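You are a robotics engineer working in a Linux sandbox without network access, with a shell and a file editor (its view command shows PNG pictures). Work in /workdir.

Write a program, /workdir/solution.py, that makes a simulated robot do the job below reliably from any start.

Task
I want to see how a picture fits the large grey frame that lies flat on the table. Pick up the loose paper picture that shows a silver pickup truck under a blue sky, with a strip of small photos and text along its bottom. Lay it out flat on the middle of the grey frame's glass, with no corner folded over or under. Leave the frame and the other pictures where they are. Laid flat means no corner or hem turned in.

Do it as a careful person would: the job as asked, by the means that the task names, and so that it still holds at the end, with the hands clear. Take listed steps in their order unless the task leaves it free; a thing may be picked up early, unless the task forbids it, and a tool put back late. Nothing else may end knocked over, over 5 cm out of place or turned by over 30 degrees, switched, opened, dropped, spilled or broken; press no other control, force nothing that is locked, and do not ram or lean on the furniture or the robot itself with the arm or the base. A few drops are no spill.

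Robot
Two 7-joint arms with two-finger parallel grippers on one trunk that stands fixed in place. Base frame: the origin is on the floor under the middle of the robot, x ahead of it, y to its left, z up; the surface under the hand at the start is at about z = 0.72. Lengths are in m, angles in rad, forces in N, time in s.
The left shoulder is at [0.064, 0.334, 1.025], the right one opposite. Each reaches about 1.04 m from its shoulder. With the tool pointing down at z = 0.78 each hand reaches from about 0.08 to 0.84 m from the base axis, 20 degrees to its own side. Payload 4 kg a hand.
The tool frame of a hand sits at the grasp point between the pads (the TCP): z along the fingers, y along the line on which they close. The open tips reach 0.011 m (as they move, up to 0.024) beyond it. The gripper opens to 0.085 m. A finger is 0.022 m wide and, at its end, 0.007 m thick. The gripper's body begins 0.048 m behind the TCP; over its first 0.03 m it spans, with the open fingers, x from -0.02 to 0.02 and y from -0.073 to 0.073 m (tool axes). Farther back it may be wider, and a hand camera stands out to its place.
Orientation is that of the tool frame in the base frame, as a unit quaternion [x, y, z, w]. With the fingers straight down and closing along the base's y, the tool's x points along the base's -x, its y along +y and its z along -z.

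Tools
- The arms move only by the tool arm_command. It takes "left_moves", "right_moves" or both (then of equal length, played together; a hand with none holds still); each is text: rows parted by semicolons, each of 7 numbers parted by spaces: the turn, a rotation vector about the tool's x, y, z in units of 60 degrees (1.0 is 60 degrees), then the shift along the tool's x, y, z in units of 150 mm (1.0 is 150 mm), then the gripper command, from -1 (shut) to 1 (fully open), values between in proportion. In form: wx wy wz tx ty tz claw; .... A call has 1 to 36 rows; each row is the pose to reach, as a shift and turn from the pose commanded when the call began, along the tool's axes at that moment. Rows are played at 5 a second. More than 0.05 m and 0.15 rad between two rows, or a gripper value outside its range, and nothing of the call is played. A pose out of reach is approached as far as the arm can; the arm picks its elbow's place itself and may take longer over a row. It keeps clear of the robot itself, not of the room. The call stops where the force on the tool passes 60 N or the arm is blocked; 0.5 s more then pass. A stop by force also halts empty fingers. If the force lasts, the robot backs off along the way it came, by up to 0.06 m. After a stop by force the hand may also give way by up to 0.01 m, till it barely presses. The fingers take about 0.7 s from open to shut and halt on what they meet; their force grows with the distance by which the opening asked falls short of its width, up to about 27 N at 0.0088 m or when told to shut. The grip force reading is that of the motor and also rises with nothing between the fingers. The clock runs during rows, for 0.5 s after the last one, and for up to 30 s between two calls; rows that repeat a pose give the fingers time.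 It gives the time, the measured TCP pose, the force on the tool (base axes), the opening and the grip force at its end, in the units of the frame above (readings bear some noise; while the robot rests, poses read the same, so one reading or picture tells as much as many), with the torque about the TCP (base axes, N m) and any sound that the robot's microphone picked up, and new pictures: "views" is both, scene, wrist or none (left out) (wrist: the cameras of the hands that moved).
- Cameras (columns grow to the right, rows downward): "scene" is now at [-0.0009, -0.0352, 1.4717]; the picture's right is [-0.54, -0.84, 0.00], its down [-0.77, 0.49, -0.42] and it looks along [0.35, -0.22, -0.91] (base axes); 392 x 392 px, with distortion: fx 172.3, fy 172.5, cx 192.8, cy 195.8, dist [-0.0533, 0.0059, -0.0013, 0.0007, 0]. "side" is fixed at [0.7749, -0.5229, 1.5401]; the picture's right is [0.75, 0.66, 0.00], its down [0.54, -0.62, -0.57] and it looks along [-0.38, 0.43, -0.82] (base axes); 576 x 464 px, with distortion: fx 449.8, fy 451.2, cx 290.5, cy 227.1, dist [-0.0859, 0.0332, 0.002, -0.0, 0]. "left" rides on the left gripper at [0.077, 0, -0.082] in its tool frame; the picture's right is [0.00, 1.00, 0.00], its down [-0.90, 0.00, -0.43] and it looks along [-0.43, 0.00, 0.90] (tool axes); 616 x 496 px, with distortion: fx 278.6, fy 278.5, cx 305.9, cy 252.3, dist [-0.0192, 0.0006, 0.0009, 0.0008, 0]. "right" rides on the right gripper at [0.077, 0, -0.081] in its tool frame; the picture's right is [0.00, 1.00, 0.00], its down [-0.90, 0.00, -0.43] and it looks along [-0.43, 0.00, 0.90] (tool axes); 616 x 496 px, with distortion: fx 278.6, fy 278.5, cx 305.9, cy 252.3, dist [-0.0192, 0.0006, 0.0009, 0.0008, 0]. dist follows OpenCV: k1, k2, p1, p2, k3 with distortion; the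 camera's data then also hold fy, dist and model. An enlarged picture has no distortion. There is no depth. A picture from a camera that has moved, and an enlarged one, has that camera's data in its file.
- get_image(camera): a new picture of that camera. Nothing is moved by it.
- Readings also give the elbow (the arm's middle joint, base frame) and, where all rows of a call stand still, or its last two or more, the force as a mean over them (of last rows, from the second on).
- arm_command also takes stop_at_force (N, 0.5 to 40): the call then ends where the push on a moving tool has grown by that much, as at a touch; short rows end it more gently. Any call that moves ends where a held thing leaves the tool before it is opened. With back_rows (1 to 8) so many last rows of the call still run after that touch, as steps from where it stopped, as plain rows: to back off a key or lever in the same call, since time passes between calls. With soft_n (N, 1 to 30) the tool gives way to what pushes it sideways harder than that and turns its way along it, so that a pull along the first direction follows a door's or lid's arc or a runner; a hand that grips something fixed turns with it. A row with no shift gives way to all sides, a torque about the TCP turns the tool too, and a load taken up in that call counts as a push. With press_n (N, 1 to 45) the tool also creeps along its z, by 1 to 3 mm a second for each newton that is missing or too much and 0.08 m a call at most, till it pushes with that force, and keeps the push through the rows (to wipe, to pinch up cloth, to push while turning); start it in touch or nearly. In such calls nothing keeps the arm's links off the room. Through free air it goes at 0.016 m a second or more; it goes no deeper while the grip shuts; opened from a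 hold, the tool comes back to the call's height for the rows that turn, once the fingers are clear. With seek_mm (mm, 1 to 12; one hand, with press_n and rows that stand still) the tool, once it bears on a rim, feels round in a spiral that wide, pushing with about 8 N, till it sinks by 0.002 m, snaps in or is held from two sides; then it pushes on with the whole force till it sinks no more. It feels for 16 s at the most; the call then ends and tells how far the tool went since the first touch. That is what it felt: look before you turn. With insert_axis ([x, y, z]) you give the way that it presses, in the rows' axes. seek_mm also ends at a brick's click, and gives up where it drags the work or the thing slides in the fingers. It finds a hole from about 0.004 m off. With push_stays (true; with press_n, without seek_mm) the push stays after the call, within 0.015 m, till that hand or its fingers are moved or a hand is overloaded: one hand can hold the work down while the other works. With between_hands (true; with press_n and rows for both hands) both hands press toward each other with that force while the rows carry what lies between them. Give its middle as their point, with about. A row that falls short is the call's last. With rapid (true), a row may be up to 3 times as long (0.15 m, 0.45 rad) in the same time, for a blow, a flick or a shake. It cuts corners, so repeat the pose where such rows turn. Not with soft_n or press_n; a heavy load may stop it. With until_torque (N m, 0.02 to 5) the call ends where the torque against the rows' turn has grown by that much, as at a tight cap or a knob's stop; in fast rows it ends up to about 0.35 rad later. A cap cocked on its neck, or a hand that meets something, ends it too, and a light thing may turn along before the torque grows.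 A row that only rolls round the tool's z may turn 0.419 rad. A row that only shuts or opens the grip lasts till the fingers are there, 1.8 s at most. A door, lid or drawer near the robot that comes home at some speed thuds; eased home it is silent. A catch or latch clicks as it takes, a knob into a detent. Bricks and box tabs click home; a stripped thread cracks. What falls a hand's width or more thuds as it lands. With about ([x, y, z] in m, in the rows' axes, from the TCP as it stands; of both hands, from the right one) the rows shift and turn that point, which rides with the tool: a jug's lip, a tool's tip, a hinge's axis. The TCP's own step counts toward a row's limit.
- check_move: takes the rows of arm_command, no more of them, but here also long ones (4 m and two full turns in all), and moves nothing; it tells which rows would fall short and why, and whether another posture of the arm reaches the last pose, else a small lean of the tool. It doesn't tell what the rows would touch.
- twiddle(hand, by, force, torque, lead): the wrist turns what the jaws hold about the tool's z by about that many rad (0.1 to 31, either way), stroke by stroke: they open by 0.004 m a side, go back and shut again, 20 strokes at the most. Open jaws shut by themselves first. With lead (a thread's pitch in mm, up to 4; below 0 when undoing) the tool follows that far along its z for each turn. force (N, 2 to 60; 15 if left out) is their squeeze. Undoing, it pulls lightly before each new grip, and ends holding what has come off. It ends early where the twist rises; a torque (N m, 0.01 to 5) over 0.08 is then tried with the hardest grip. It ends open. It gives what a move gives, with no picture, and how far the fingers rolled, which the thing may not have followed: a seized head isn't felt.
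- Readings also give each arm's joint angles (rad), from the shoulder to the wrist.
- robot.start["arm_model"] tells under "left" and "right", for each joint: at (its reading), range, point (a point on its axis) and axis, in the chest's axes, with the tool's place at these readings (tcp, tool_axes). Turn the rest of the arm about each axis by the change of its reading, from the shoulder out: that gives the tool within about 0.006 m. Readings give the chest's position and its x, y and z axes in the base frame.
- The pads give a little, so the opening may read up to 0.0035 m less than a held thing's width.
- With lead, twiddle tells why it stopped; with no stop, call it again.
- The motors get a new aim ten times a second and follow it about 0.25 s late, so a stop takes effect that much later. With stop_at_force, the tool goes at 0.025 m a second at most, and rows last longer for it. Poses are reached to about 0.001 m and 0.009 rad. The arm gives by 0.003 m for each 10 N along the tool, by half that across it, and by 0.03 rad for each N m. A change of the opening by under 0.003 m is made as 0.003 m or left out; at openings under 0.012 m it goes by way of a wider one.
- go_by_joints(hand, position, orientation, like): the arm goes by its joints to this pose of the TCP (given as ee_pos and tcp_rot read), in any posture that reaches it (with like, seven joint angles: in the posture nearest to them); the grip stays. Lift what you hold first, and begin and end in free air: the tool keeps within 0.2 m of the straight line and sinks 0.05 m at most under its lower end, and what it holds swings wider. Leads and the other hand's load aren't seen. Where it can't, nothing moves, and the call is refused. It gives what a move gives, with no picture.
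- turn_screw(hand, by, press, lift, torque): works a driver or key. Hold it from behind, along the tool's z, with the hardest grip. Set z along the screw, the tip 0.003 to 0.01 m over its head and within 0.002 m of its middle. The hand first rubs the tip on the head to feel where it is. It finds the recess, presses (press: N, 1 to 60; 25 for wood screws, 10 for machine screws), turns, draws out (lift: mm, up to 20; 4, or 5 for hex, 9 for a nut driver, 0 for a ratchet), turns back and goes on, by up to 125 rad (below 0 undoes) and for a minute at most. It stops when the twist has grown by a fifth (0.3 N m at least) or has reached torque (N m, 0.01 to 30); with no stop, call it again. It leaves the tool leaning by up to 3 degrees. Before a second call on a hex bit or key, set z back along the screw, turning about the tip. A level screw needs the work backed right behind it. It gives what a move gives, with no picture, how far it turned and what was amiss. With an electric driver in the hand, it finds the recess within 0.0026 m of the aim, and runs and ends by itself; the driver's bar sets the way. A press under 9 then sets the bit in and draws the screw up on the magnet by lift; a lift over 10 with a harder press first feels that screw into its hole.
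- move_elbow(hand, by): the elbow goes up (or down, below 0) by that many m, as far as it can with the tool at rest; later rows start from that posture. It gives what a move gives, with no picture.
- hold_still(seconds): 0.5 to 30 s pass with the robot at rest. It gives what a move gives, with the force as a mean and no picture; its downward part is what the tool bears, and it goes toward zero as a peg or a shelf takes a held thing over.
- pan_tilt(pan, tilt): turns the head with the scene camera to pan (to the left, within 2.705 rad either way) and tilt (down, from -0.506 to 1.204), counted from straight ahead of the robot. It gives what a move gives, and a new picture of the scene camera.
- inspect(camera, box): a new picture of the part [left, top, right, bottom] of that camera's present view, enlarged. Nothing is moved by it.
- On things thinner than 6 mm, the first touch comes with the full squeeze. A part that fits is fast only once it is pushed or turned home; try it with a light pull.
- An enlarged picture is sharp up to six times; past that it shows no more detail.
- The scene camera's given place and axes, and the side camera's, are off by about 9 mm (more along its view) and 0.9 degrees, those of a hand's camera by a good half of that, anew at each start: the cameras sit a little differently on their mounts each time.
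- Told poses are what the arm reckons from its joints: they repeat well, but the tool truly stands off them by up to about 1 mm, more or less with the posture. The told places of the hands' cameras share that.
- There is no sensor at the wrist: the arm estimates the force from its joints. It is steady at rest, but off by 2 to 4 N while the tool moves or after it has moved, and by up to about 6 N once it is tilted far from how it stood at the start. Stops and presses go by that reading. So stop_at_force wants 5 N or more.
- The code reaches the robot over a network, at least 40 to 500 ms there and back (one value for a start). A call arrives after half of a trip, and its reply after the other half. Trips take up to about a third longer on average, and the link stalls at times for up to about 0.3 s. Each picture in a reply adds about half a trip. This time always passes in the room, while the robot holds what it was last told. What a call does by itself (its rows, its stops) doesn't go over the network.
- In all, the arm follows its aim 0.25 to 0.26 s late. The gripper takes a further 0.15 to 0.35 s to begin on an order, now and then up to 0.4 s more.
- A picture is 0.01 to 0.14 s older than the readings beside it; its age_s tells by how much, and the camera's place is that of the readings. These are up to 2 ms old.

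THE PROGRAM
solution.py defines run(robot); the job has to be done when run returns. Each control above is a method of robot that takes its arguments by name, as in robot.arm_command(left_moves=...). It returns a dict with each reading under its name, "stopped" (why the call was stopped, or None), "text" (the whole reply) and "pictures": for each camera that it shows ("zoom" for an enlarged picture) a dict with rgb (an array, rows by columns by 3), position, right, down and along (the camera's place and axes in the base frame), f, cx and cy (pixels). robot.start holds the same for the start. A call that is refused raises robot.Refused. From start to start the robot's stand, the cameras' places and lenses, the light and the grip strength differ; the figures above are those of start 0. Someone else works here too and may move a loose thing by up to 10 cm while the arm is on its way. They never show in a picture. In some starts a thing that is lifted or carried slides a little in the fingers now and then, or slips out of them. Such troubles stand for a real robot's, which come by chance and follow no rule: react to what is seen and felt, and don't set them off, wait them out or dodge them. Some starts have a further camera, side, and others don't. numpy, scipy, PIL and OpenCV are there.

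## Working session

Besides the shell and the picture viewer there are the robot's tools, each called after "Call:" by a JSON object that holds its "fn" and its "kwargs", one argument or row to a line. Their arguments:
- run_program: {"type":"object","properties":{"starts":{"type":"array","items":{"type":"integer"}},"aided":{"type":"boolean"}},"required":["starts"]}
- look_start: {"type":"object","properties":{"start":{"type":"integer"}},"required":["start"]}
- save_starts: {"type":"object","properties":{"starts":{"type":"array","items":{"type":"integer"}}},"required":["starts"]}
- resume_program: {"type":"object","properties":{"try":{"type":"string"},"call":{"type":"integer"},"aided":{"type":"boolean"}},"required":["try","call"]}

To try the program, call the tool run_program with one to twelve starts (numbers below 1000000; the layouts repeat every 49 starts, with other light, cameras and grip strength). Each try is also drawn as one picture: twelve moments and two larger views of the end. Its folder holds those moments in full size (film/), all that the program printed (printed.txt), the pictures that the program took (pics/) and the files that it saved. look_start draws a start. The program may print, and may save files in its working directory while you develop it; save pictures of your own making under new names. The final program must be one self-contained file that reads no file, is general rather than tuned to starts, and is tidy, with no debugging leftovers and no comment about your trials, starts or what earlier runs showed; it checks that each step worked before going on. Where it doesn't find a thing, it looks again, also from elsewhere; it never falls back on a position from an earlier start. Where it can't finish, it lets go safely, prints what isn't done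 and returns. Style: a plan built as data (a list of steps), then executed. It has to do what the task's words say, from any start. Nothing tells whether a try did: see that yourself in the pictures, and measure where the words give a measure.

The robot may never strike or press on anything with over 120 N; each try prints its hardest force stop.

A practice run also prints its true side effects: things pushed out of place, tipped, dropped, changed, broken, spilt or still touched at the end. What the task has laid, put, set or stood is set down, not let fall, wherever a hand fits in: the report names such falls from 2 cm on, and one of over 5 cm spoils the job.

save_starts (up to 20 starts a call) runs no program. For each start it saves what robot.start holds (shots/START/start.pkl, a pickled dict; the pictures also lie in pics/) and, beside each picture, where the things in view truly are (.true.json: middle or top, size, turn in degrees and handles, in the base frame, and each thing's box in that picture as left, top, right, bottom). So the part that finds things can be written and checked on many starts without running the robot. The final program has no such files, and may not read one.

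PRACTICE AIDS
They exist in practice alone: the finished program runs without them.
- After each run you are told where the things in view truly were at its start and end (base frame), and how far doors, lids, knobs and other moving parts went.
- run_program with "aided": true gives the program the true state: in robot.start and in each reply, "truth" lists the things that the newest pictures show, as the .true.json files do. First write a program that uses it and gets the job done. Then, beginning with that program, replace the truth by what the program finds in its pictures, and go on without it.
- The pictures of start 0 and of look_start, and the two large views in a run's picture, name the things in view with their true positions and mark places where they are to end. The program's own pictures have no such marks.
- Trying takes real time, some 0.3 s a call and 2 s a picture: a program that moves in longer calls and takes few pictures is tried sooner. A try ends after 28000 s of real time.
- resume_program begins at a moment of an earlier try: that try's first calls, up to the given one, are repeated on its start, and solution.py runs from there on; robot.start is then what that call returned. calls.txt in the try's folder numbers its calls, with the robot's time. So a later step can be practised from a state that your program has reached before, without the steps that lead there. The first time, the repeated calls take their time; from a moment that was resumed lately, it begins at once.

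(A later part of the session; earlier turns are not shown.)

```bash
cd /workdir/dev; ls; cat build.sh; wc -l p_*.py; cat p_see.py
```

```text
a.txt
b.txt
build.sh
common.py
e1.py
e2.py
e3.py
e4.py
e5.py
e6.py
kin.py
lib.py
m_right.png
m_scene.png
m_side.png
mkfault.py
o.png
p_dbg.py
p_fault.py
p_fault_gen.py
p_job.py
p_move.py
p_see.py
sheet.py
stats.py
summ.py
t_cov.py
t_kin.py
t_left.py
t_marg.py
t_out.py
t_out2.py
t_out3.py
t_spot.py
t_track.py
t_z.py
vw.py
#!/bin/bash
cd /workdir/dev; cat p_see.py p_move.py p_job.py "$@" > ../solution.py; python3 -c "import ast;ast.parse(open('/workdir/solution.py').read())"
   33 p_dbg.py
   36 p_fault.py
   36 p_fault_gen.py
  413 p_job.py
  153 p_move.py
  347 p_see.py
 1018 total
"""Lay the silver pickup picture flat on the middle of the grey frame's glass.

Paper cannot be pinched off a table without creasing it. So the right hand slides the picture a
little way over the table's near edge, takes it there by its faces, carries it to the frame and
lays it down from its far edge on. The left hand only holds its camera on the frame.
"""
from collections import namedtuple

import cv2
import numpy as np
from scipy.optimize import least_squares
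from scipy.spatial.transform import Rotation

DEG = np.pi / 180
UP = np.array([0.0, 0.0, 1.0])

# ---------------------------------------------------------------- geometry


class Rect(namedtuple("Rect", "centre yaw length width")):
    """A level rectangle in the base frame; yaw is the direction of its length."""

    def at(self, along, across):
        return self.centre + along * heading(self.yaw) + across * heading(self.yaw + 90 * DEG)

    def local(self, points):
        offset = np.asarray(points)[..., :2] - self.centre
        return np.stack([offset @ heading(self.yaw), offset @ heading(self.yaw + 90 * DEG)], -1)

    def depth(self, points):
        """How far inside it the points lie; below 0 outside."""
        return (np.array([self.length, self.width]) / 2 - np.abs(self.local(points))).min(-1)


def heading(yaw):
    return np.array([np.cos(yaw), np.sin(yaw)])


def bearing(vector):
    return float(np.arctan2(vector[1], vector[0]))


def wrap(angle, period=2 * np.pi):
    return (angle + period / 2) % period - period / 2


def lifted(xy, z):
    return np.array([xy[0], xy[1], z], float)


def turn(axis, angle):
    return Rotation.from_euler(axis, angle).as_matrix()


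# ---------------------------------------------------------------- seeing

# What the things look like from above: zones (kind, weight, boxes). A box gives its span along
# and across the thing, in halves of the thing's rough size.
AROUND = [(-1.2, -1.04, -1.0, 1.0), (1.04, 1.2, -1.0, 1.0), (-1.0, 1.0, -1.25, -1.05), (-1.0, 1.0, 1.05, 1.25)]
Look = namedtuple("Look", "length width zones")
PICTURE = Look(0.255, 0.195, [
    ("sky", 1.0, [(0.7, 1.0, -1.0, 1.0)]),
    ("ink", 0.5, [(-0.1, 0.7, -1.0, 1.0)]),
    ("dark", 1.0, [(-0.48, -0.05, -1.0, 1.0)]),
    ("ink", 1.0, [(-1.0, -0.52, -1.0, 1.0)]),
    ("wood", 1.0, AROUND),
])
FRAME = Look(0.325, 0.236, [
    ("grey", 2.0, [(-1.0, -0.87, -1.0, 1.0), (0.87, 1.0, -1.0, 1.0), (-1.0, 1.0, -1.0, -0.82), (-1.0, 1.0, 0.82, 1.0)]),
    ("board", 1.0, [(-0.83, 0.83, -0.77, 0.77)]),
    ("wood", 1.0, AROUND),
])
FRAME_HEIGHT = 0.015
GLASS_HEIGHT = 0.008
RIM_WIDTH = 0.023


def ramp(value, low, high):
    return np.clip((value - low) / (high - low), 0, 1).astype(np.float32)


class View:
    """One camera picture, which can be resampled on any level plane.

    A hand camera's view also has the tool's pose, and a correction of the camera's seat on the
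    tool: a shift and a rotation vector in the tool's axes.
    """

    def __init__(self, picture, tool=None, seat=None, hidden=None):
        self.picture, self.tool, self.seat, self.hidden = picture, tool, seat, hidden
        self.origin = np.array(picture["position"], float)
        self.axes = np.array([picture["right"], picture["down"], picture["along"]], float)
        self.rgb = np.ascontiguousarray(picture["rgb"][..., :3])
        self.fingers = None
        if tool is not None:
            tcp, axes = tool
            if seat is not None:
                self.origin = self.origin + axes @ seat[:3]
                self.axes = Rotation.from_rotvec(axes @ seat[3:]).apply(self.axes)
            normal = np.cross(axes[:, 1], tcp + axes @ [0.016, 0.0, 0.02] - self.origin)
            self.fingers = normal * np.sign(normal @ axes[:, 0])

    def reseated(self, seat):
        return View(self.picture, self.tool, seat)

    def without(self, rect):
        """The view with this rectangle, and a small border, counted as out of sight."""
        return View(self.picture, self.tool, self.seat, rect)

    def rays(self, xy, z):
        """Directions, in the camera's axes, to points on a level plane."""
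        return (np.column_stack([xy, np.full(len(xy), z)]) - self.origin) @ self.axes.T

    def ground(self, rays, z):
        """Where such directions meet a level plane."""
        rays = rays @ self.axes
        return self.origin[:2] + rays[:, :2] * ((z - self.origin[2]) / rays[:, 2:])

    def sample(self, xy, z, cell):
        """Colours at a grid of points, and which of them are in sight."""
        ray = np.dstack([xy, np.full(xy.shape[:2], z)]) - self.origin
        x, y, depth = np.moveaxis(ray @ self.axes.T, -1, 0)
        seen = depth > 0.02
        x, y = x / np.maximum(depth, 0.02), y / np.maximum(depth, 0.02)
        r2 = x * x + y * y
        seen &= r2 < 3.0
        k1, k2, p1, p2, k3 = self.picture.get("dist", np.zeros(5))
        gain = 1 + r2 * (k1 + r2 * (k2 + r2 * k3))
        f = self.picture["f"]
        u = f * (x * gain + 2 * p1 * x * y + p2 * (r2 + 2 * x * x)) + self.picture["cx"]
        v = self.picture.get("fy", f) * (y * gain + p1 * (r2 + 2 * y * y) + 2 * p2 * x * y) + self.picture["cy"]
        seen &= (u > 1) & (v > 1) & (u < self.rgb.shape[1] - 2) & (v < self.rgb.shape[0] - 2)
        if self.fingers is not None:
            seen &= ray @ self.fingers > 0
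        if self.hidden is not None:
            seen &= self.hidden.depth(xy) < -0.006
        blur = 0.4 * cell * f / max(self.origin[2] - z, 0.05)
        source = cv2.GaussianBlur(self.rgb, (0, 0), blur) if blur > 0.5 else self.rgb
        u, v = (np.where(seen, w, 0).astype(np.float32) for w in (u, v))
        return cv2.remap(source, u, v, cv2.INTER_LINEAR), seen

    def plan(self, area, z, cell):
        """The area as seen from straight above."""
        along = np.arange(-area.length / 2, area.length / 2, cell)
        across = np.arange(-area.width / 2, area.width / 2, cell)
        xy = area.at(along[None, :, None], -across[:, None, None])
        return Plan(xy, *self.sample(xy, z, cell), cell)


class Plan(namedtuple("Plan", "xy rgb seen cell")):
    """A view from above: each pixel's place, colour and visibility."""

    def place(self, pixels):
        pixels = np.asarray(pixels, float)
        origin = self.xy[0, 0]
        return origin + pixels[..., :1] * (self.xy[0, 1] - origin) + pixels[..., 1:] * (self.xy[1, 0] - origin)

    def tones(self):
        """Blueness and lightness, both counted from those of the table's wood."""
        log = np.log(self.rgb.astype(np.float32) + 6)
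        blue, light = log[..., 2] - log[..., :2].mean(-1), log.mean(-1)
        if not self.seen.any():
            return blue, light
        warm = self.seen & (blue <= np.percentile(blue[self.seen], 5) + 0.25)
        plain = warm & (blue >= np.percentile(blue[warm], 40))
        return blue - np.median(blue[plain]), light - np.median(light[plain])

    def features(self):
        """Places and descriptors of distinctive points."""
        grey = np.sqrt(cv2.cvtColor(self.rgb, cv2.COLOR_RGB2GRAY).astype(np.float32))
        mask = cv2.erode(self.seen.astype(np.uint8), np.ones((7, 7), np.uint8))
        if not mask.any():
            return np.zeros((0, 2)), None
        grey = np.clip(grey * 240 / np.percentile(grey[self.seen], 99), 0, 255).astype(np.uint8)
        finder = cv2.SIFT_create(contrastThreshold=0.02, enable_precise_upscale=True)
        points, descriptors = finder.detectAndCompute(grey, mask)
        return self.place(np.reshape([point.pt for point in points], (-1, 2))), descriptors

    def kinds(self):
        """How well each pixel fits each kind of surface, from 0 to 1."""
        blue, light = self.tones()
        return {
            "wood": ramp(blue, 0.2, 0.08),
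            "sky": ramp(blue, 0.6, 0.72) * ramp(light, -0.9, -0.5),
            "ink": ramp(blue, 0.3, 0.45),
            "dark": ramp(light, -0.2, -0.5) * ramp(blue, -0.05, 0.1),
            "grey": ramp(blue, 0.35, 0.5) * ramp(light, -0.8, -0.5),
            "board": ramp(blue, 0.08, 0.18) * ramp(blue, 0.5, 0.4),
        }


def zone_kernel(look, boxes, yaw, cell):
    reach = int(0.63 * np.hypot(look.length, look.width) / cell)
    steps = np.arange(-reach, reach + 1) * cell
    local = Rect(np.zeros(2), yaw, 0, 0).local(np.dstack(np.meshgrid(steps, -steps)))
    a, b = local[..., 0] / (look.length / 2), local[..., 1] / (look.width / 2)
    inside = np.any([(a >= a0) & (a <= a1) & (b >= b0) & (b <= b1) for a0, a1, b0, b1 in boxes], axis=0)
    return inside.astype(np.float32) / inside.sum()


def spot(view, look, centre, span, z):
    """The best fit of a look within span of a point: its rectangle and a score from 0 to 1."""
    margin = look.length * 1.5
    plan = view.plan(Rect(np.asarray(centre, float), 0.0, 2 * span + margin, 2 * span + margin), z, 0.006)
    fits = {kind: np.where(plan.seen, fit - 0.3, 0).astype(np.float32) for kind, fit in plan.kinds().items()}
    allowed = np.abs(plan.xy - centre).max(-1) <= span
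    best = (None, -1.0)
    for yaw in np.arange(-180, 180, 4) * DEG:
        score = sum(weight * cv2.filter2D(fits[kind], -1, zone_kernel(look, boxes, yaw, plan.cell),
                                          borderType=cv2.BORDER_CONSTANT) for kind, weight, boxes in look.zones)
        score = np.where(allowed, 0.3 + score / sum(zone[1] for zone in look.zones), 0)
        row, column = np.unravel_index(np.argmax(score), score.shape)
        if score[row, column] > best[1]:
            best = (Rect(plan.xy[row, column], yaw, look.length, look.width), float(score[row, column]))
    return best


def outline(view, rough, z, thickness=0.0, used=(0, 1, 2, 3)):
    """Fit a thing's sides to the steps from wood to print or paint; None if too few of them show.

    Facing along its length, the sides are the left (0), front (1), right (2) and back one (3).
    Where a part of the view is hidden, a long and a short side will do, and the rough size holds.
    """
    cell, rect = 0.001, rough
    for slack in (0.024, 0.006):
        plan = view.plan(rect._replace(length=rect.length + 2 * slack, width=rect.width + 2 * slack), z, cell)
        cover = ramp(plan.tones()[0], 0.0, 0.5)
        clear = cv2.erode(plan.seen.astype(np.uint8), np.ones((7, 7), np.uint8))
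        band, points = int(2 * slack / cell), []
        for side in used:
            strip, seen, xy = (np.rot90(image, side)[:band, band:-band] for image in (cover, clear, plan.xy))
            rise = np.gradient(cv2.GaussianBlur(strip, (0, 0), sigmaX=3.0, sigmaY=1.0), axis=0) * seen
            for column in range(0, strip.shape[1], 5):
                peak = int(np.argmax(rise[2:-2, column])) + 2
                if rise[peak, column] > 0.05:
                    near = np.maximum(rise[peak - 2:peak + 3, column], 0)
                    points.append([side, *near @ xy[peak - 2:peak + 3, column] / near.sum()])
        points = np.reshape(points, (-1, 3))
        sides, places = points[:, 0].astype(int), points[:, 1:]

        def gaps(x):
            along, across = Rect(x[:2], *x[2:]).local(places).T
            return np.choose(sides, [across - x[4] / 2, along - x[3] / 2, -across - x[4] / 2, -along - x[3] / 2])

        fit = np.r_[rect.centre, rect[1:]]
        for scale in (slack / 4, 0.001):
            fit = least_squares(lambda x: np.r_[gaps(x), 0.1 * (x[3:] - rough[2:])], fit,
                                loss="cauchy", f_scale=scale).x
        shown = [side for side in used if np.sum(np.abs(gaps(fit)[sides == side]) < 0.002) >= 6]
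        if len({side % 2 for side in shown}) < 2 or (view.hidden is None and len(shown) < len(used)):
            return None
        rect = Rect(fit[:2], *fit[2:])
    eye, half = rect.local(view.origin), np.array([rect.length, rect.width]) / 2
    walls = (eye - np.clip(eye, -half, half)) * thickness / (view.origin[2] - z)
    rect = Rect(rect.at(*-walls / 2), rect.yaw, *2 * half - np.abs(walls))
    return rect if np.abs(np.subtract(rect[2:], rough[2:])).max() < 0.025 else None


def matched(known, found, slack):
    """Pairs of places from two sets of features that agree on one shift, turn and scale."""
    none = np.zeros((0, 2)), np.zeros((0, 2))
    if min(len(known[0]), len(found[0])) < 12:
        return none
    pairs = [(a.queryIdx, a.trainIdx) for a, b in cv2.BFMatcher().knnMatch(known[1], found[1], k=2)
             if a.distance < 0.8 * b.distance]
    if len(pairs) < 12:
        return none
    source, target = known[0][[i for i, _ in pairs]], found[0][[j for _, j in pairs]]
    fit, good = cv2.estimateAffinePartial2D(source, target, ransacReprojThreshold=slack, maxIters=5000)
    if fit is None or good.sum() < 12 or abs(np.hypot(*fit[0, :2]) - 1) > 0.15:
        return none
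    return source[good[:, 0] > 0], target[good[:, 0] > 0]


def calibrate(views, sheet, z):
    """The camera seat with which several views of one sheet agree; None if they cannot."""
    area = Rect(sheet.centre, sheet.yaw, sheet.length + 0.06, sheet.width + 0.06)
    features = [view.plan(area, z, 0.0007).features() for view in views]
    links = []
    for i, j in zip(range(len(views)), np.roll(range(len(views)), 1)):
        a, b = matched(features[i], features[j], 0.003)
        if len(a) == 0:
            return None
        links.append((views[i], views[i].rays(a, z), views[j], views[j].rays(b, z)))
    spread = np.array([0.006] * 3 + [0.6 * DEG] * 3)

    def gaps(seat):
        return np.concatenate([a.reseated(seat).ground(rays_a, z) - b.reseated(seat).ground(rays_b, z)
                               for a, rays_a, b, rays_b in links])

    fit = least_squares(lambda x: np.r_[gaps(x * spread).ravel() / 0.0006, x], np.zeros(6), loss="soft_l1").x
    agreed = np.median(np.linalg.norm(gaps(fit * spread), axis=1)) < 0.001 and np.abs(fit).max() < 4
    return fit * spread if agreed else None


class Print:
    """A sheet's face as learnt from one view, by which it is known again wherever it lies."""

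    def __init__(self, view, sheet, z):
        self.length, self.width = sheet.length, sheet.width
        places, self.descriptors = view.plan(sheet, z, 0.0007).features()
        self.places = sheet.local(places)
        self.blue = self.blueness(view, sheet, z)

    @staticmethod
    def blueness(view, sheet, z):
        plan = view.plan(sheet._replace(length=sheet.length - 0.012, width=sheet.width - 0.012), z, 0.003)
        blue = plan.tones()[0]
        return np.where(plan.seen, blue - np.median(blue), np.nan)

    def find(self, view, near, span, z):
        """The sheet's place, if it lies face up with its middle within span of near; else None."""
        size = 2 * span + np.hypot(self.length, self.width)
        found = view.plan(Rect(np.asarray(near, float), 0.0, size, size), z, 0.0007).features()
        own, seen = matched((self.places, self.descriptors), found, 0.002)
        if len(own) == 0:
            return None
        a, b = own - own.mean(0), seen - seen.mean(0)
        yaw = np.arctan2(np.sum(a[:, 0] * b[:, 1] - a[:, 1] * b[:, 0]), np.sum(a * b))
        return Rect(Rect(seen.mean(0), yaw, 0, 0).at(*-own.mean(0)), yaw, self.length, self.width)

    def corners_show(self, view, sheet, z):
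        """Whether each corner of the print is where a flat sheet has it."""
        gap = np.abs(self.blueness(view, sheet, z) - self.blue)
        return all(np.mean(np.rot90(gap, quarter)[:5, :5] < 0.22) > 0.6 for quarter in range(4))


def table_edge(view, y, z):
    """The table's near edge about this y, as a rectangle whose width points onto the table; or None."""
    plan = view.plan(Rect(np.array([view.origin[0], y]), 0.0, 0.6, 0.24), z, 0.001)
    wood = cv2.blur(ramp(plan.tones()[0], 0.4, 0.1), (3, 3))
    points = []
    for row in range(0, len(wood), 3):
        on, off = plan.seen[row] & (wood[row] > 0.5), plan.seen[row] & (wood[row] <= 0.5)
        starts = [i for i in np.flatnonzero(off[:-1] & on[1:]) + 1
                  if i > 12 and off[i - 12:i].all() and on[i:i + 25].all()]
        if starts:
            points.append(plan.place([starts[0] - 0.5, row]))
    if len(points) < 25:
        return None
    points = np.array(points)
    lines = [np.polyfit(pair[:, 1], pair[:, 0], 1) for pair in np.stack([points[:-15], points[15:]], 1)]
    good = max((np.abs(np.polyval(line, points[:, 1]) - points[:, 0]) < 0.002 for line in lines), key=np.sum)
    if good.sum() < 25:
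        return None
    line = np.polyfit(points[good, 1], points[good, 0], 1)
    return Rect(np.array([np.polyval(line, y), y]), bearing([-line[0], -1.0]), 0.0, 0.0)
```

```bash
cd /workdir/dev; cat p_move.py
```

```text
# ---------------------------------------------------------------- moving

OPEN = 0.085
TIP = 0.024             # how far the tips of the nearly shut fingers reach beyond the TCP
WRIST_NEAR, WRIST_FAR = 0.29, 0.70

Pose = namedtuple("Pose", "position axes")


class Setback(Exception):
    """A step did not work out."""


class FrameLost(Setback):
    """The frame has to be found anew."""


def upright(yaw, lean=0.0):
    """Tool axes with the fingers down and side by side, their tips leaning toward yaw."""
    return turn("z", yaw) @ turn("y", np.pi - lean)


def sideways(yaw, tilt):
    """Tool axes with the fingers one over the other, pointing toward yaw and down by tilt."""
    return upright(yaw, 90 * DEG - tilt) @ turn("z", -90 * DEG)


def between(a, b, step, swing):
    """Poses from a to b, at most step (m) and swing (rad) apart."""
    rotation = Rotation.from_matrix(a.axes.T @ b.axes).as_rotvec()
    shift = b.position - a.position
    count = max(1, int(np.ceil(max(np.linalg.norm(shift) / step, np.linalg.norm(rotation) / swing))))
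    return [Pose(a.position + shift * part, a.axes @ Rotation.from_rotvec(rotation * part).as_matrix())
            for part in np.arange(1, count + 1) / count]


class Hand:
    """One arm with its gripper and camera. Both hands share the newest readings."""

    def __init__(self, robot, side, readings):
        self.robot, self.side, self.readings = robot, side, readings
        self.opening = OPEN
        self.seat = None
        model = robot.start["arm_model"][side]
        self.shoulder = np.add(readings["chest position"], np.transpose(readings["chest axes"]) @ model["point"][1])
        self.wrist_length = np.linalg.norm(np.subtract(model["tcp"], model["point"][5]))
        self.camera = self.pose.axes.T @ (robot.start["pictures"][side]["position"] - self.pose.position)

    @property
    def pose(self):
        return Pose(np.array(self.readings[self.side + "_ee_pos"], float),
                    Rotation.from_quat(self.readings[self.side + "_tcp_rot"]).as_matrix())

    @property
    def holding(self):
        return self.opening == 0 and self.readings[self.side + "_grip_width"] > 0.0006

    def arm(self, pose):
        """The vector from the shoulder to the wrist, with the tool at this pose."""
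        return pose.position - pose.axes[:, 2] * self.wrist_length - self.shoulder

    def strain(self, poses):
        """By how much the wrist comes too near to the shoulder or too far from it."""
        spans = [np.linalg.norm(self.arm(pose)) for pose in poses]
        return max(0.0, WRIST_NEAR - min(spans), max(spans) - WRIST_FAR)

    def play(self, poses, **options):
        """Play one row per pose; returns why the arm was stopped, or None."""
        claw = 2 * self.opening / OPEN - 1
        for first in range(0, len(poses), 36):
            origin = self.pose
            rows = [[*Rotation.from_matrix(origin.axes.T @ pose.axes).as_rotvec() / (60 * DEG),
                     *origin.axes.T @ (pose.position - origin.position) / 0.15, claw]
                    for pose in poses[first:first + 36]]
            text = "; ".join(" ".join(f"{value:.5f}" for value in row) for row in rows)
            self.readings.update(self.robot.arm_command(**{self.side + "_moves": text}, views="none", **options))
            if self.readings["stopped"]:
                return self.readings["stopped"]
        return None

    def way(self, poses, step, swing=0.12):
        poses = [self.pose, *poses]
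        return [row for a, b in zip(poses, poses[1:]) for row in between(a, b, step, swing)]

    def confirm(self, stopped, goal=None):
        if stopped:
            raise Setback(f"the {self.side} arm was {stopped}")
        if goal is not None and len(between(self.pose, goal, 0.012, 0.08)) > 1:
            raise Setback(f"the {self.side} arm fell short of its aim")

    def move(self, *poses, step=0.04, swing=0.12):
        """Go through these poses and make sure that the last one is reached."""
        self.confirm(self.play(self.way(poses, step, swing)), poses[-1])

    def shift(self, offset, **options):
        self.move(self.pose._replace(position=self.pose.position + offset), **options)

    def grip(self, opening):
        self.opening = opening
        self.play([self.pose] * 2)

    def repose(self, pose, like):
        """Go by the joints into the posture nearest to like, at the pose or a little above it."""
        for rise in (0.0, 0.01, 0.02, 0.03):
            try:
                self.readings.update(self.robot.go_by_joints(
                    hand=self.side, position=(pose.position + rise * UP).tolist(),
                    orientation=Rotation.from_matrix(pose.axes).as_quat().tolist(), like=list(like)))
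            except self.robot.Refused:
                continue
            return self.confirm(self.readings["stopped"])
        raise Setback(f"the {self.side} arm finds no way to change its posture")

    def touch(self, depth):
        """Go straight down until the fingertips touch, by depth at the most."""
        lowest = self.pose._replace(position=self.pose.position - depth * UP)
        if not self.play(self.way([lowest], 0.004), stop_at_force=6):
            raise Setback("the fingers met nothing")

    def view(self):
        self.readings.update(self.robot.get_image(camera=self.side))
        return View(self.readings["pictures"][self.side], self.pose, self.seat)

    def facing(self, point):
        """The least yaw at which the upright right hand keeps its wrist off its stop over this point."""
        return max(0.0, bearing(point - self.shoulder[:2]) + 15 * DEG)

    def viewpoint(self, target, z, yaw=None, height=0.36, back=0.08):
        """A pose within reach whose camera, facing yaw, sees the target clear of the fingers."""
        yaw = self.facing(target) if yaw is None else yaw
        options = []
        for distance in sorted(back + np.arange(-0.2, 0.26, 0.02), key=lambda d: abs(d - back)):
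            axes = upright(yaw, np.arctan2(distance, height) - 8 * DEG)
            options.append(Pose(lifted(target - distance * heading(yaw), z + height) - axes @ self.camera, axes))
        return min(options, key=lambda pose: self.strain([pose]))

    def round_shoulder(self, pose):
        """The pose, pushed level and outward as far as the wrist needs to pass the shoulder."""
        arm = self.arm(pose)
        level = np.linalg.norm(arm[:2])
        need = np.sqrt(max((WRIST_NEAR + 0.01) ** 2 - arm[2] ** 2, 0.0))
        return pose._replace(position=pose.position + lifted(arm[:2], 0) * max(need / level - 1, 0.0))

    def travel(self, goal):
        """Move through free air as near to the goal as the arm gets, round the shoulder if need be."""
        poses = [self.round_shoulder(pose) for pose in between(self.pose, goal, 0.035, 0.11)[:-1]]
        self.confirm(self.play(self.way([*poses, goal], 0.048, 0.14)))

    def look(self, target, z, **options):
        self.travel(self.viewpoint(np.asarray(target, float), z, **options))
        return self.view()
```

```bash
cd /workdir/dev; cat p_job.py
```

```text
# ---------------------------------------------------------------- the job

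TABLE = 0.72            # the table's nominal height; the fingers feel the true one
DOCK_Y = -0.62          # where the hand has room at the table's edge, right of the robot's stand
OVERHANG = 0.045
GRIP_DEPTH = 0.029
GRIP_TILT, CARRY_TILT, LAY_TILT = 20 * DEG, 18 * DEG, 35 * DEG
CARRY_HEIGHT = 0.205    # the hanging sheet clears the frame with the fingers this high
SPREAD = 0.036          # the opening with which the fingertips slide the sheet
FINGER_ROOM = 0.018     # how far a sliding fingertip keeps from the frame's rim and the table's edge
SIDE_POSTURE = (-2.0, 1.15, 0.17, 2.2, 1.94, -1.1, -1.28)
UPRIGHT_POSTURE = (0.1, 0.5, 0.2, 1.8, -0.1, 0.8, -1.6)
REST = Pose(np.array([0.50, -0.30, 0.99]), upright(0.0))
LEFT_ASIDE = Pose(np.array([0.50, 0.28, 1.0]), upright(70 * DEG))
SEARCH_POINTS = [(0.42, -0.5), (0.42, -0.15), (0.68, -0.12), (0.68, -0.55), (0.42, -0.8)]

# Laying the sheet down: how far its far edge stays short of its place (m), the fingers' height
# as a part of the sheet's free width, and their tilt (degrees).
LAYING = [(0.014, 0.82, 18), (0.014, 0.73, 20), (0.014, 0.63, 22), (0.014, 0.52, 25),
          (0.013, 0.42, 28), (0.009, 0.31, 32), (0.0, 0.175, 35)]


class Job:
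    def __init__(self, robot):
        self.robot = robot
        readings = dict(robot.start)
        self.left, self.right = Hand(robot, "left", readings), Hand(robot, "right", readings)
        self.table = TABLE
        self.sheet = self.frame = self.edge = self.face = None
        self.frame_from_left = None
        self.side_on = False
        self.reach = None
        self.on_glass = False

    # -- looking

    def scene(self):
        return View(self.robot.get_image(camera="scene")["pictures"]["scene"])

    def views(self):
        """The head's view, then the right hand's from all over the table."""
        yield self.scene()
        for point in SEARCH_POINTS:
            yield self.right.look(point, TABLE, height=0.42)
        self.robot.pan_tilt(pan=-0.45, tilt=0.95)
        yield self.scene()

    def search(self, look, z, name):
        for view in self.views():
            found, score = spot(view, look, (0.55, -0.3), 0.5, z)
            if score > 0.68:
                return found
        raise Setback(f"the {name} is not to be seen")

    def clear_view(self):
        self.left.travel(LEFT_ASIDE)

    def find_picture(self):
        self.sheet = self.search(PICTURE, TABLE, "picture")

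    def learn_picture(self):
        """Calibrate the right camera on the picture, then learn the picture's size and face."""
        yaw = self.right.facing(self.sheet.centre)
        views = [self.right.look(self.sheet.centre + (0.0, aside), TABLE, yaw=yaw + more, height=height,
                                 back=0.2 * height).reseated(None)
                 for aside, more, height in ((-0.08, 0.0, 0.22), (0.0, 70 * DEG, 0.26), (0.04, 0.0, 0.36))]
        rough, score = spot(views[-1], PICTURE, self.sheet.centre, 0.15, TABLE)
        seat = calibrate(views, rough, TABLE) if score > 0.65 else None
        if seat is None:
            raise Setback("the views of the picture do not agree")
        self.right.seat = seat
        view = views[-1].reseated(seat)
        sheet = outline(view, rough, TABLE)
        if sheet is None:
            raise Setback("the picture's outline is unclear")
        self.sheet, self.face = sheet, Print(view, sheet, TABLE)

    def find_edge(self):
        for x in (0.27, 0.38, 0.17):
            self.edge = table_edge(self.right.look((x, DOCK_Y - 0.04), TABLE, back=-0.04), DOCK_Y - 0.04, TABLE)
            if self.edge:
                self.edge = self.edge._replace(centre=self.edge.at(-0.04, 0.0))
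                return
        raise Setback("the table's edge is not to be seen")

    def find_frame(self):
        self.free_hand()
        self.frame = self.search(FRAME, TABLE + FRAME_HEIGHT, "frame")

    def post_left_camera(self):
        self.left.travel(self.left.viewpoint(self.frame.centre, TABLE, yaw=108 * DEG, height=0.38, back=-0.42))

    @staticmethod
    def frame_in(view, near, span, sides=(0, 1, 2, 3)):
        """The frame, heading to the robot's left, if its middle is within span of near; else None."""
        rough, score = spot(view, FRAME, near, span, TABLE + FRAME_HEIGHT)
        if score < 0.45:
            return None
        return outline(view, rough._replace(yaw=rough.yaw % np.pi), TABLE + FRAME_HEIGHT, FRAME_HEIGHT, sides)

    def frame_by_left(self, near, span):
        """The frame as the left camera sees it, but for its far side, which a hanging sheet hides."""
        return self.frame_in(self.left.view(), near, span, sides=(0, 1, 3))

    def measure_frame(self):
        """Measure the frame with the right camera, and note how the left one sees it."""
        frame = self.frame_in(self.right.look(self.frame.centre, TABLE, height=0.41), self.frame.centre, 0.05)
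        from_left = frame and self.frame_by_left(frame.centre, 0.04)
        if not from_left:
            raise Setback("the frame's outline is unclear")
        self.frame, self.frame_from_left = frame, from_left

    def follow_frame(self):
        """Look at the frame with the left camera; tells whether it has moved."""
        before = self.frame_from_left
        now = self.frame_by_left(before.centre, 0.14)
        if now is None:
            raise FrameLost("the frame is not to be seen")
        turned = wrap(now.yaw - before.yaw, np.pi)
        if np.linalg.norm(now.centre - before.centre) < 0.004 and abs(turned) < 1.0 * DEG:
            return False
        self.frame = self.frame._replace(centre=self.frame.centre + now.centre - before.centre,
                                         yaw=self.frame.yaw + turned)
        self.frame_from_left = now
        return True

    def locate_picture(self):
        """Find the picture by its face, first where it was last, and tell whether it lies on the glass."""
        self.free_hand()
        sheet = self.face.find(self.right.look(self.sheet.centre, TABLE), self.sheet.centre, 0.2, TABLE)
        if sheet is None or np.linalg.norm(sheet.centre - self.sheet.centre) > 0.06:
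            near = (sheet or self.search(PICTURE, TABLE, "picture")).centre
            sheet = self.face.find(self.right.look(near, TABLE), near, 0.1, TABLE)
        if sheet is None:
            raise Setback("the picture is not to be seen")
        self.sheet = sheet
        self.on_glass = self.track([self.middle()], self.over_glass) is not None

    # -- sliding

    def over_glass(self, tips):
        return self.frame.depth(tips) > RIM_WIDTH + FINGER_ROOM

    def over_table(self, tips):
        return (self.frame.depth(tips) < -FINGER_ROOM) & (self.edge.local(tips)[..., 1] > FINGER_ROOM)

    def track(self, stops, allowed):
        """The hand's places and yaws that take the sheet through these stops, with both fingertips
        on it and all the way where they are allowed; as near its middle as can be, or None."""
        places = [self.sheet, *stops]
        turns = np.cumsum([0.0] + [wrap(b.yaw - a.yaw) for a, b in zip(places, places[1:])])
        yaws = turns + max(self.right.facing(place.centre) - turned for place, turned in zip(places, turns))
        holds = [(along, across) for along in np.arange(-9, 10) / 100 for across in np.arange(-7, 8) / 100]
        for hold in sorted(holds, key=np.linalg.norm):
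            track = np.column_stack([[place.at(*hold) for place in places], yaws])
            way = np.concatenate([np.linspace(a, b, 30) for a, b in zip(track, track[1:])])
            apart = (SPREAD / 2 + 0.004) * heading(way[:, 2] + 90 * DEG).T
            tips = np.stack([way[:, :2] - apart, way[:, :2] + apart])
            if self.sheet.depth(tips[:, 0]).min() > 0.012 and allowed(tips).all():
                return track
        return None

    def slide(self, stops, allowed, z):
        """Lay both fingertips on the sheet and slide it through these stops; returns the height felt."""
        hand, track = self.right, self.track(stops, allowed)
        if track is None:
            raise Setback("there is no free place for the fingers on the picture")

        def poses(lean, rise=0.0):
            height = z + rise + 0.011 * abs(np.sin(lean))
            return [Pose(lifted((x, y), height) - TIP * upright(yaw, lean)[:, 2], upright(yaw, lean))
                    for x, y, yaw in track]

        lean = min(np.array([0, 8, -8, 16, -16, 24, -24]) * DEG, key=lambda angle: hand.strain(poses(angle)))
        hand.opening = SPREAD
        hand.travel(poses(lean, 0.1)[0])
        hand.move(poses(lean, 0.022)[0])
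        hand.touch(0.04)
        rise = hand.pose.position[2] - poses(lean)[0].position[2]
        under = self.face.find(hand.view(), self.sheet.centre, 0.03, z)
        if under is None or np.linalg.norm(under.centre - self.sheet.centre) > 0.02:
            raise Setback("the picture is no longer under the fingers")
        stopped = hand.play(hand.way(poses(lean, rise)[1:], 0.01, 0.06), press_n=5)
        felt = z + hand.pose.position[2] - poses(lean)[-1].position[2]
        hand.shift(0.03 * UP, step=0.01)
        hand.confirm(stopped)
        self.sheet = stops[-1]
        return felt

    def aligned(self, centre, yaw):
        """The sheet at this place, turned by the least that lays its length along this yaw."""
        return self.sheet._replace(centre=centre, yaw=self.sheet.yaw + wrap(yaw - self.sheet.yaw, np.pi))

    def dock(self):
        return self.aligned(self.edge.at(0.0, self.sheet.width / 2 - OVERHANG), self.edge.yaw)

    def middle(self):
        return self.aligned(self.frame.centre, self.frame.yaw)

    def lies_at(self, place, along, across, turned):
        return (np.abs(place.local(self.sheet.centre)) < (along, across)).all() and abs(place.yaw - self.sheet.yaw) < turned

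    def slide_over_edge(self):
        """Slide the sheet, along the table's free front, until a long side hangs over the edge."""
        for _ in range(5):
            dock = self.dock()
            if self.lies_at(dock, 0.03, 0.005, 2.5 * DEG):
                return
            stops = [dock]
            if not self.lies_at(dock, 0.06, 0.25, 15 * DEG):
                along, lane = self.edge.local(self.sheet.centre)[0], dock.width / 2 + 0.04
                stops = [self.sheet._replace(centre=self.edge.at(along, lane)),
                         dock._replace(centre=self.edge.at(np.clip(along, -0.05, 0.05), lane)), dock]
            if self.track(stops, self.over_table) is None:
                stops = stops[:1]
            self.table = self.slide(stops, self.over_table, TABLE)
            self.locate_picture()
        raise Setback("the picture does not come to lie over the table's edge")

    # -- carrying

    def take(self):
        """Close the fingers on both faces of the overhang."""
        hand, sheet = self.right, self.sheet
        yaw = self.edge.yaw + 90 * DEG + wrap(sheet.yaw - self.edge.yaw, np.pi)
        ahead, axes = lifted(heading(yaw), 0), sideways(yaw, GRIP_TILT)
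        tips = lifted(sheet.centre, self.table + 0.002) + (GRIP_DEPTH - sheet.width / 2) * ahead
        grasp = Pose(tips - TIP * axes[:, 2], axes)
        behind = grasp._replace(position=grasp.position - 0.06 * ahead)
        hand.grip(0.052)
        self.side_on = True
        hand.repose(behind._replace(position=behind.position + 0.16 * UP), SIDE_POSTURE)
        now = self.face.find(hand.view(), sheet.centre, 0.05, TABLE)
        if now is None or np.linalg.norm(now.centre - sheet.centre) > 0.012:
            raise Setback("the picture no longer lies ready at the edge")
        hand.move(behind, step=0.025)
        if not hand.play(hand.way([grasp], 0.005), stop_at_force=12):
            hand.grip(0.0)
        if not hand.holding:
            hand.grip(0.052)
            hand.move(behind, step=0.015)
            raise Setback("the fingers did not get hold of the picture")
        self.reach = (sheet.centre - hand.pose.position[:2]) @ heading(yaw) + sheet.width / 2 + 0.001

    def bear(self, *poses, **options):
        """Move with the sheet in the fingers, and make sure that it is still there."""
        stopped = self.right.play(self.right.way(poses, **options))
        self.sheet = self.sheet._replace(centre=self.right.pose.position[:2])
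        if not self.right.holding:
            raise Setback("the picture slipped out of the fingers")
        self.right.confirm(stopped, poses[-1])

    def hinged(self, far_edge, yaw, height, tilt):
        """The pose that holds the sheet at this height over its far edge, which rests on something."""
        back = np.sqrt(self.reach ** 2 - height ** 2)
        poses = [Pose(far_edge + lifted(-back * heading(yaw), height), sideways(yaw, tilt + more))
                 for more in np.arange(0, 30, 3) * DEG]
        return next((pose for pose in poses if np.linalg.norm(self.right.arm(pose)) > 0.262), poses[-1])

    def aloft(self, pose):
        return pose._replace(position=lifted(pose.position, self.table + CARRY_HEIGHT))

    def lift(self):
        """Raise the held edge, bring the sheet well onto the table, and only then lift it clear."""
        start = self.right.pose
        yaw = bearing(start.axes[:, 2])
        far_edge = lifted(start.position[:2] + self.reach * heading(yaw), self.table)
        poses = [self.hinged(far_edge + lifted(push * heading(yaw), 0), yaw, height, CARRY_TILT)
                 for push, height in ((0.005, 0.065), (0.07, 0.075), (0.08, 0.115), (0.08, 0.15))]
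        self.bear(*map(self.right.round_shoulder, (*poses, self.aloft(poses[-1]))), step=0.015)

    def over(self, bed, short, part, tilt):
        """The pose for one stage of laying the sheet on a bed."""
        yaw = wrap(bed.yaw + 90 * DEG, np.pi)
        far_edge = lifted(bed.centre + (self.sheet.width / 2 - short) * heading(yaw), self.table + GLASS_HEIGHT)
        return self.hinged(far_edge, yaw, part * self.reach, tilt * DEG)

    def swing_over(self, bed):
        """Carry the hanging sheet over a bed; the wrist trails outward to get round the shoulder."""
        start, goal = self.aloft(self.right.pose), self.aloft(self.over(bed, *LAYING[0]))
        first, last = bearing(start.axes[:, 2]), bearing(goal.axes[:, 2])
        way = goal.position - start.position
        trail = 55 * DEG * np.clip((np.linalg.norm(way) - 0.15) / 0.25, 0, 1)
        poses = []
        for time in np.linspace(0, 1, 4 + int(np.linalg.norm(way) / 0.019))[1:-1]:
            part = (1 - np.cos(np.pi * time)) / 2
            yaw = first + (last - first) * part + trail * np.sin(np.pi * time) ** 2
            poses.append(self.right.round_shoulder(Pose(start.position + way * part, sideways(yaw, CARRY_TILT))))
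        self.bear(start, *poses, goal, step=0.04, swing=0.13)

    def carry(self):
        self.follow_frame()
        for _ in range(4):
            self.swing_over(self.frame)
            if not self.follow_frame():
                return
        raise FrameLost("the frame does not keep still")

    def lay(self, bed=None):
        """Set the far edge down and lower the sheet about it."""
        bed = bed or self.frame
        self.bear(*[self.over(bed, *stage) for stage in LAYING], step=0.009)
        self.sheet = self.sheet._replace(centre=bed.centre)

    def let_go(self, bed=None):
        """Open a little and draw the lower finger out from under the sheet."""
        bed = bed or self.frame
        self.right.grip(0.016)
        self.right.move(self.over(bed, 0.045, 0.18, 35), step=0.005)
        self.right.move(self.over(bed, 0.08, 0.6, 45), step=0.02)

    def free_hand(self):
        """Bring the right hand up, open and with its fingers down; a held sheet is laid on the table first."""
        hand = self.right
        if hand.holding:
            bed = self.aligned(self.edge.at(0.0, self.sheet.width / 2 + 0.04), self.edge.yaw)
            self.swing_over(bed)
            self.lay(bed)
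            self.let_go(bed)
        height = REST.position[2] if self.side_on else TABLE + 0.17
        if hand.pose.position[2] < height - 0.02:
            hand.travel(hand.round_shoulder(hand.pose._replace(position=lifted(hand.pose.position, height))))
        if hand.opening < SPREAD:
            hand.grip(SPREAD)
        if self.side_on:
            hand.repose(REST, UPRIGHT_POSTURE)
            self.side_on = False

    # -- finishing

    def centre_picture(self):
        """Measure the picture against the frame in one view, and ease it into the middle if need be."""
        glass = TABLE + GLASS_HEIGHT
        for leeway in (1.0, 1.4, 1.8, 2.2, 2.6):
            self.free_hand()
            view = self.right.look(self.frame.centre, TABLE, height=0.41)
            sheet = self.face.find(view, self.frame.centre, 0.15, glass)
            if sheet is None:
                raise Setback("the picture does not lie face up in the frame")
            self.sheet = sheet
            frame = self.frame_in(view.without(sheet), self.frame.centre, 0.12)
            if frame is None:
                raise FrameLost("the frame's outline is unclear")
            self.frame = frame
            if self.lies_at(self.middle(), 0.006 * leeway, 0.005 * leeway, 1.5 * DEG * leeway):
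                if not self.face.corners_show(view, sheet, glass):
                    raise Setback("a corner of the picture does not lie flat")
                return
            self.slide([self.middle()], self.over_glass, glass)
        raise Setback("the picture does not come to lie in the middle of the glass")

    def clear_hands(self):
        self.free_hand()
        self.right.travel(REST)

    def give_up(self):
        """Put down what is held and clear the hand; failing that, let go of the sheet just over the table."""
        try:
            self.clear_hands()
        except (Setback, self.robot.Refused):
            hand = self.right
            if hand.holding:
                low = hand.pose._replace(position=lifted(hand.pose.position, self.table + 0.06))
                hand.play(hand.way([low], 0.005), stop_at_force=8)
                hand.grip(0.016)
            hand.play(hand.way([hand.pose._replace(position=lifted(hand.pose.position, REST.position[2]))], 0.02))


# Each step names the one to go back to after a setback. Those that fetch the picture are left
# out when it already lies on the glass.
Step = namedtuple("Step", "name action go_back_to fetches", defaults=[False])
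PLAN = [
    Step("move the left hand aside", Job.clear_view, "move the left hand aside"),
    Step("find the picture", Job.find_picture, "find the picture"),
    Step("learn the picture", Job.learn_picture, "find the picture"),
    Step("find the table's edge", Job.find_edge, "find the table's edge"),
    Step("find the frame", Job.find_frame, "find the frame"),
    Step("aim the left camera at the frame", Job.post_left_camera, "find the frame"),
    Step("measure the frame", Job.measure_frame, "find the frame"),
    Step("locate the picture", Job.locate_picture, "locate the picture"),
    Step("slide it over the edge", Job.slide_over_edge, "locate the picture", fetches=True),
    Step("take it by its faces", Job.take, "locate the picture", fetches=True),
    Step("lift it", Job.lift, "locate the picture", fetches=True),
    Step("carry it to the frame", Job.carry, "locate the picture", fetches=True),
    Step("lay it on the glass", Job.lay, "locate the picture", fetches=True),
    Step("let go", Job.let_go, "locate the picture", fetches=True),
    Step("centre it and check it", Job.centre_picture, "locate the picture"),
    Step("clear the hands", Job.clear_hands, "clear the hands"),
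]
MAX_SETBACKS = 12


def run(robot):
    job = Job(robot)
    names = [step.name for step in PLAN]
    index = setbacks = 0
    while index < len(PLAN):
        step = PLAN[index]
        try:
            if not (step.fetches and job.on_glass):
                step.action(job)
            index += 1
        except (Setback, robot.Refused) as setback:
            print(f"{step.name}: {setback}")
            setbacks += 1
            if setbacks > MAX_SETBACKS:
                job.give_up()
                print("Not done:", ", ".join(names[index:]))
                return
            index = names.index("find the frame" if isinstance(setback, FrameLost) else step.go_back_to)
    print("Done: the picture lies flat on the middle of the glass.")
```

```bash
cd /workdir/dev; grep -n "0.68\|score < 0.45\|score > 0.65" p_job.py; cat p_dbg.py; echo ------; cat p_fault.py; echo -----; cat mkfault.py; ls ../runs
```

```text
17:SEARCH_POINTS = [(0.42, -0.5), (0.42, -0.15), (0.68, -0.12), (0.68, -0.55), (0.42, -0.8)]
53:            if score > 0.68:
70:        seat = calibrate(views, rough, TABLE) if score > 0.65 else None
99:        if score < 0.45:


# ---- development logging
import functools as _ft
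def _log(*a):
    with open('log.txt','a') as f: print(*a,file=f)
def _fmt(v):
    if isinstance(v,Rect): return 'R(%.4f %.4f %.2f %.4f %.4f)'%(*v.centre,v.yaw/DEG,v.length,v.width)
    if isinstance(v,tuple): return '('+', '.join(map(_fmt,v))+')'
    if isinstance(v,np.ndarray): return str(np.round(v,4).tolist())
    if isinstance(v,float): return '%.4f'%v
    return str(v)
def _wrap(f,n):
    @_ft.wraps(f)
    def g(*a,**k):
        r=f(*a,**k); _log('      ',n,_fmt(r)); return r
    return g
for _n in ('spot','outline','calibrate','table_edge'): globals()[_n]=_wrap(globals()[_n],_n)
Print.find=_wrap(Print.find,'find'); Print.corners_show=_wrap(Print.corners_show,'corners'); Job.slide=_wrap(Job.slide,'slide')
_play=Hand.play
def _p(self,poses,**o):
    r=_play(self,poses,**o); L=self.readings; s=self.side
    _log('    >',s,len(poses),o,'t',L['time'],L[s+'_ee_pos'],'err %.4f'%np.linalg.norm(self.pose.position-poses[-1].position),'F',L[s+'_contact_force'],'w',L[s+'_grip_width'],'q',np.round(L[s+'_joint angles'],2).tolist(),r or '')
    if r or 'sound' in L['text'].lower() or 'hear' in L['text'].lower(): _log('      TEXT',L['text'][:400].replace('\n',' | '))
    return r
Hand.play=_p
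def _step(s):
    def g(job):
        try: return s.action(job)
        except Setback as e: _log('!!',e); raise
        finally: _log('==',s.name,'t',job.right.readings['time'])
    return s._replace(action=g)
PLAN[:]=[_step(s) for s in PLAN]
------


# ---- development fault injection
import os as _os
_FAULTS={}
_run=run
def run(robot):
    key=tuple(np.round(robot.start['right_ee_pos'],3).tolist())
    kind,val=_FAULTS.get(key,('none',0)); print('FAULT',kind,val)
    st={'done':False}
    bear=Job.bear
    def drop(self,poses,frac,options):
        rows=self.right.way(poses,**options); k=max(1,int(frac*len(rows))); h=self.right; o=h.pose
        rs=(rows+[rows[-1]]*4)[:k+3]
        if len(rs)>36: h.play(rs[:-30]); k-=len(rs)-30; rs=rs[-30:]; o=h.pose
        txt='; '.join(' '.join('%.5f'%v for v in [*Rotation.from_matrix(o.axes.T@p.axes).as_rotvec()/(60*DEG),*o.axes.T@(p.position-o.position)/0.15,-1 if i<k-1 else -0.5]) for i,p in enumerate(rs))
        h.readings.update(robot.arm_command(right_moves=txt,views='none')); h.grip(0.02); h.grip(0.0)
        robot.get_image(camera='left')
        self.sheet=self.sheet._replace(centre=h.pose.position[:2]); st['done']=True
        raise Setback('emulated slip')
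    def b(self,*poses,**options):
        if not st['done']:
            if kind=='carry' and len(poses)>15: drop(self,poses,val,options)
            if kind=='lift' and len(poses)==5: drop(self,poses,val,options)
            if kind=='lay' and len(poses)==7: drop(self,poses,val,options)
        return bear(self,*poses,**options)
    Job.bear=b
    over=Job.over
    if kind=='off':
        Job.over=lambda self,bed,*a: over(self,bed._replace(centre=bed.centre+val[:2],yaw=bed.yaw+val[2]*DEG),*a)
    ff=Job.follow_frame
    def f(self):
        if kind=='lost' and not st['done'] and self.right.pose.position[1]>-0.4: st['done']=True; raise FrameLost('emulated')
        return ff(self)
    Job.follow_frame=f
    _run(robot)
-----
import sys,pickle,numpy as np,subprocess
F=eval(sys.argv[1]); d={}
for s,f in F.items(): d[tuple(np.round(pickle.load(open(f'/workdir/shots/{s}/start.pkl','rb'))['right_ee_pos'],3).tolist())]=f
assert len(d)==len(F)
open('/workdir/dev/p_fault_gen.py','w').write(open('/workdir/dev/p_fault.py').read().replace('_FAULTS={}','_FAULTS='+repr(d)))
subprocess.run(['/workdir/dev/build.sh','p_dbg.py','p_fault_gen.py'])
002_start1
005_start0
006_start0
007_start0
008_start0
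009_start0
010_start0
011_start2
011_start3
012_start3
012_start4
012_start5
012_start6
012_start7
012_start8
013_start10
013_start11
013_start12
013_start13
013_start14
013_start15
013_start16
013_start9
014_start0
014_start1
014_start2
014_start3
014_start4
014_start5
014_start6
014_start7
```

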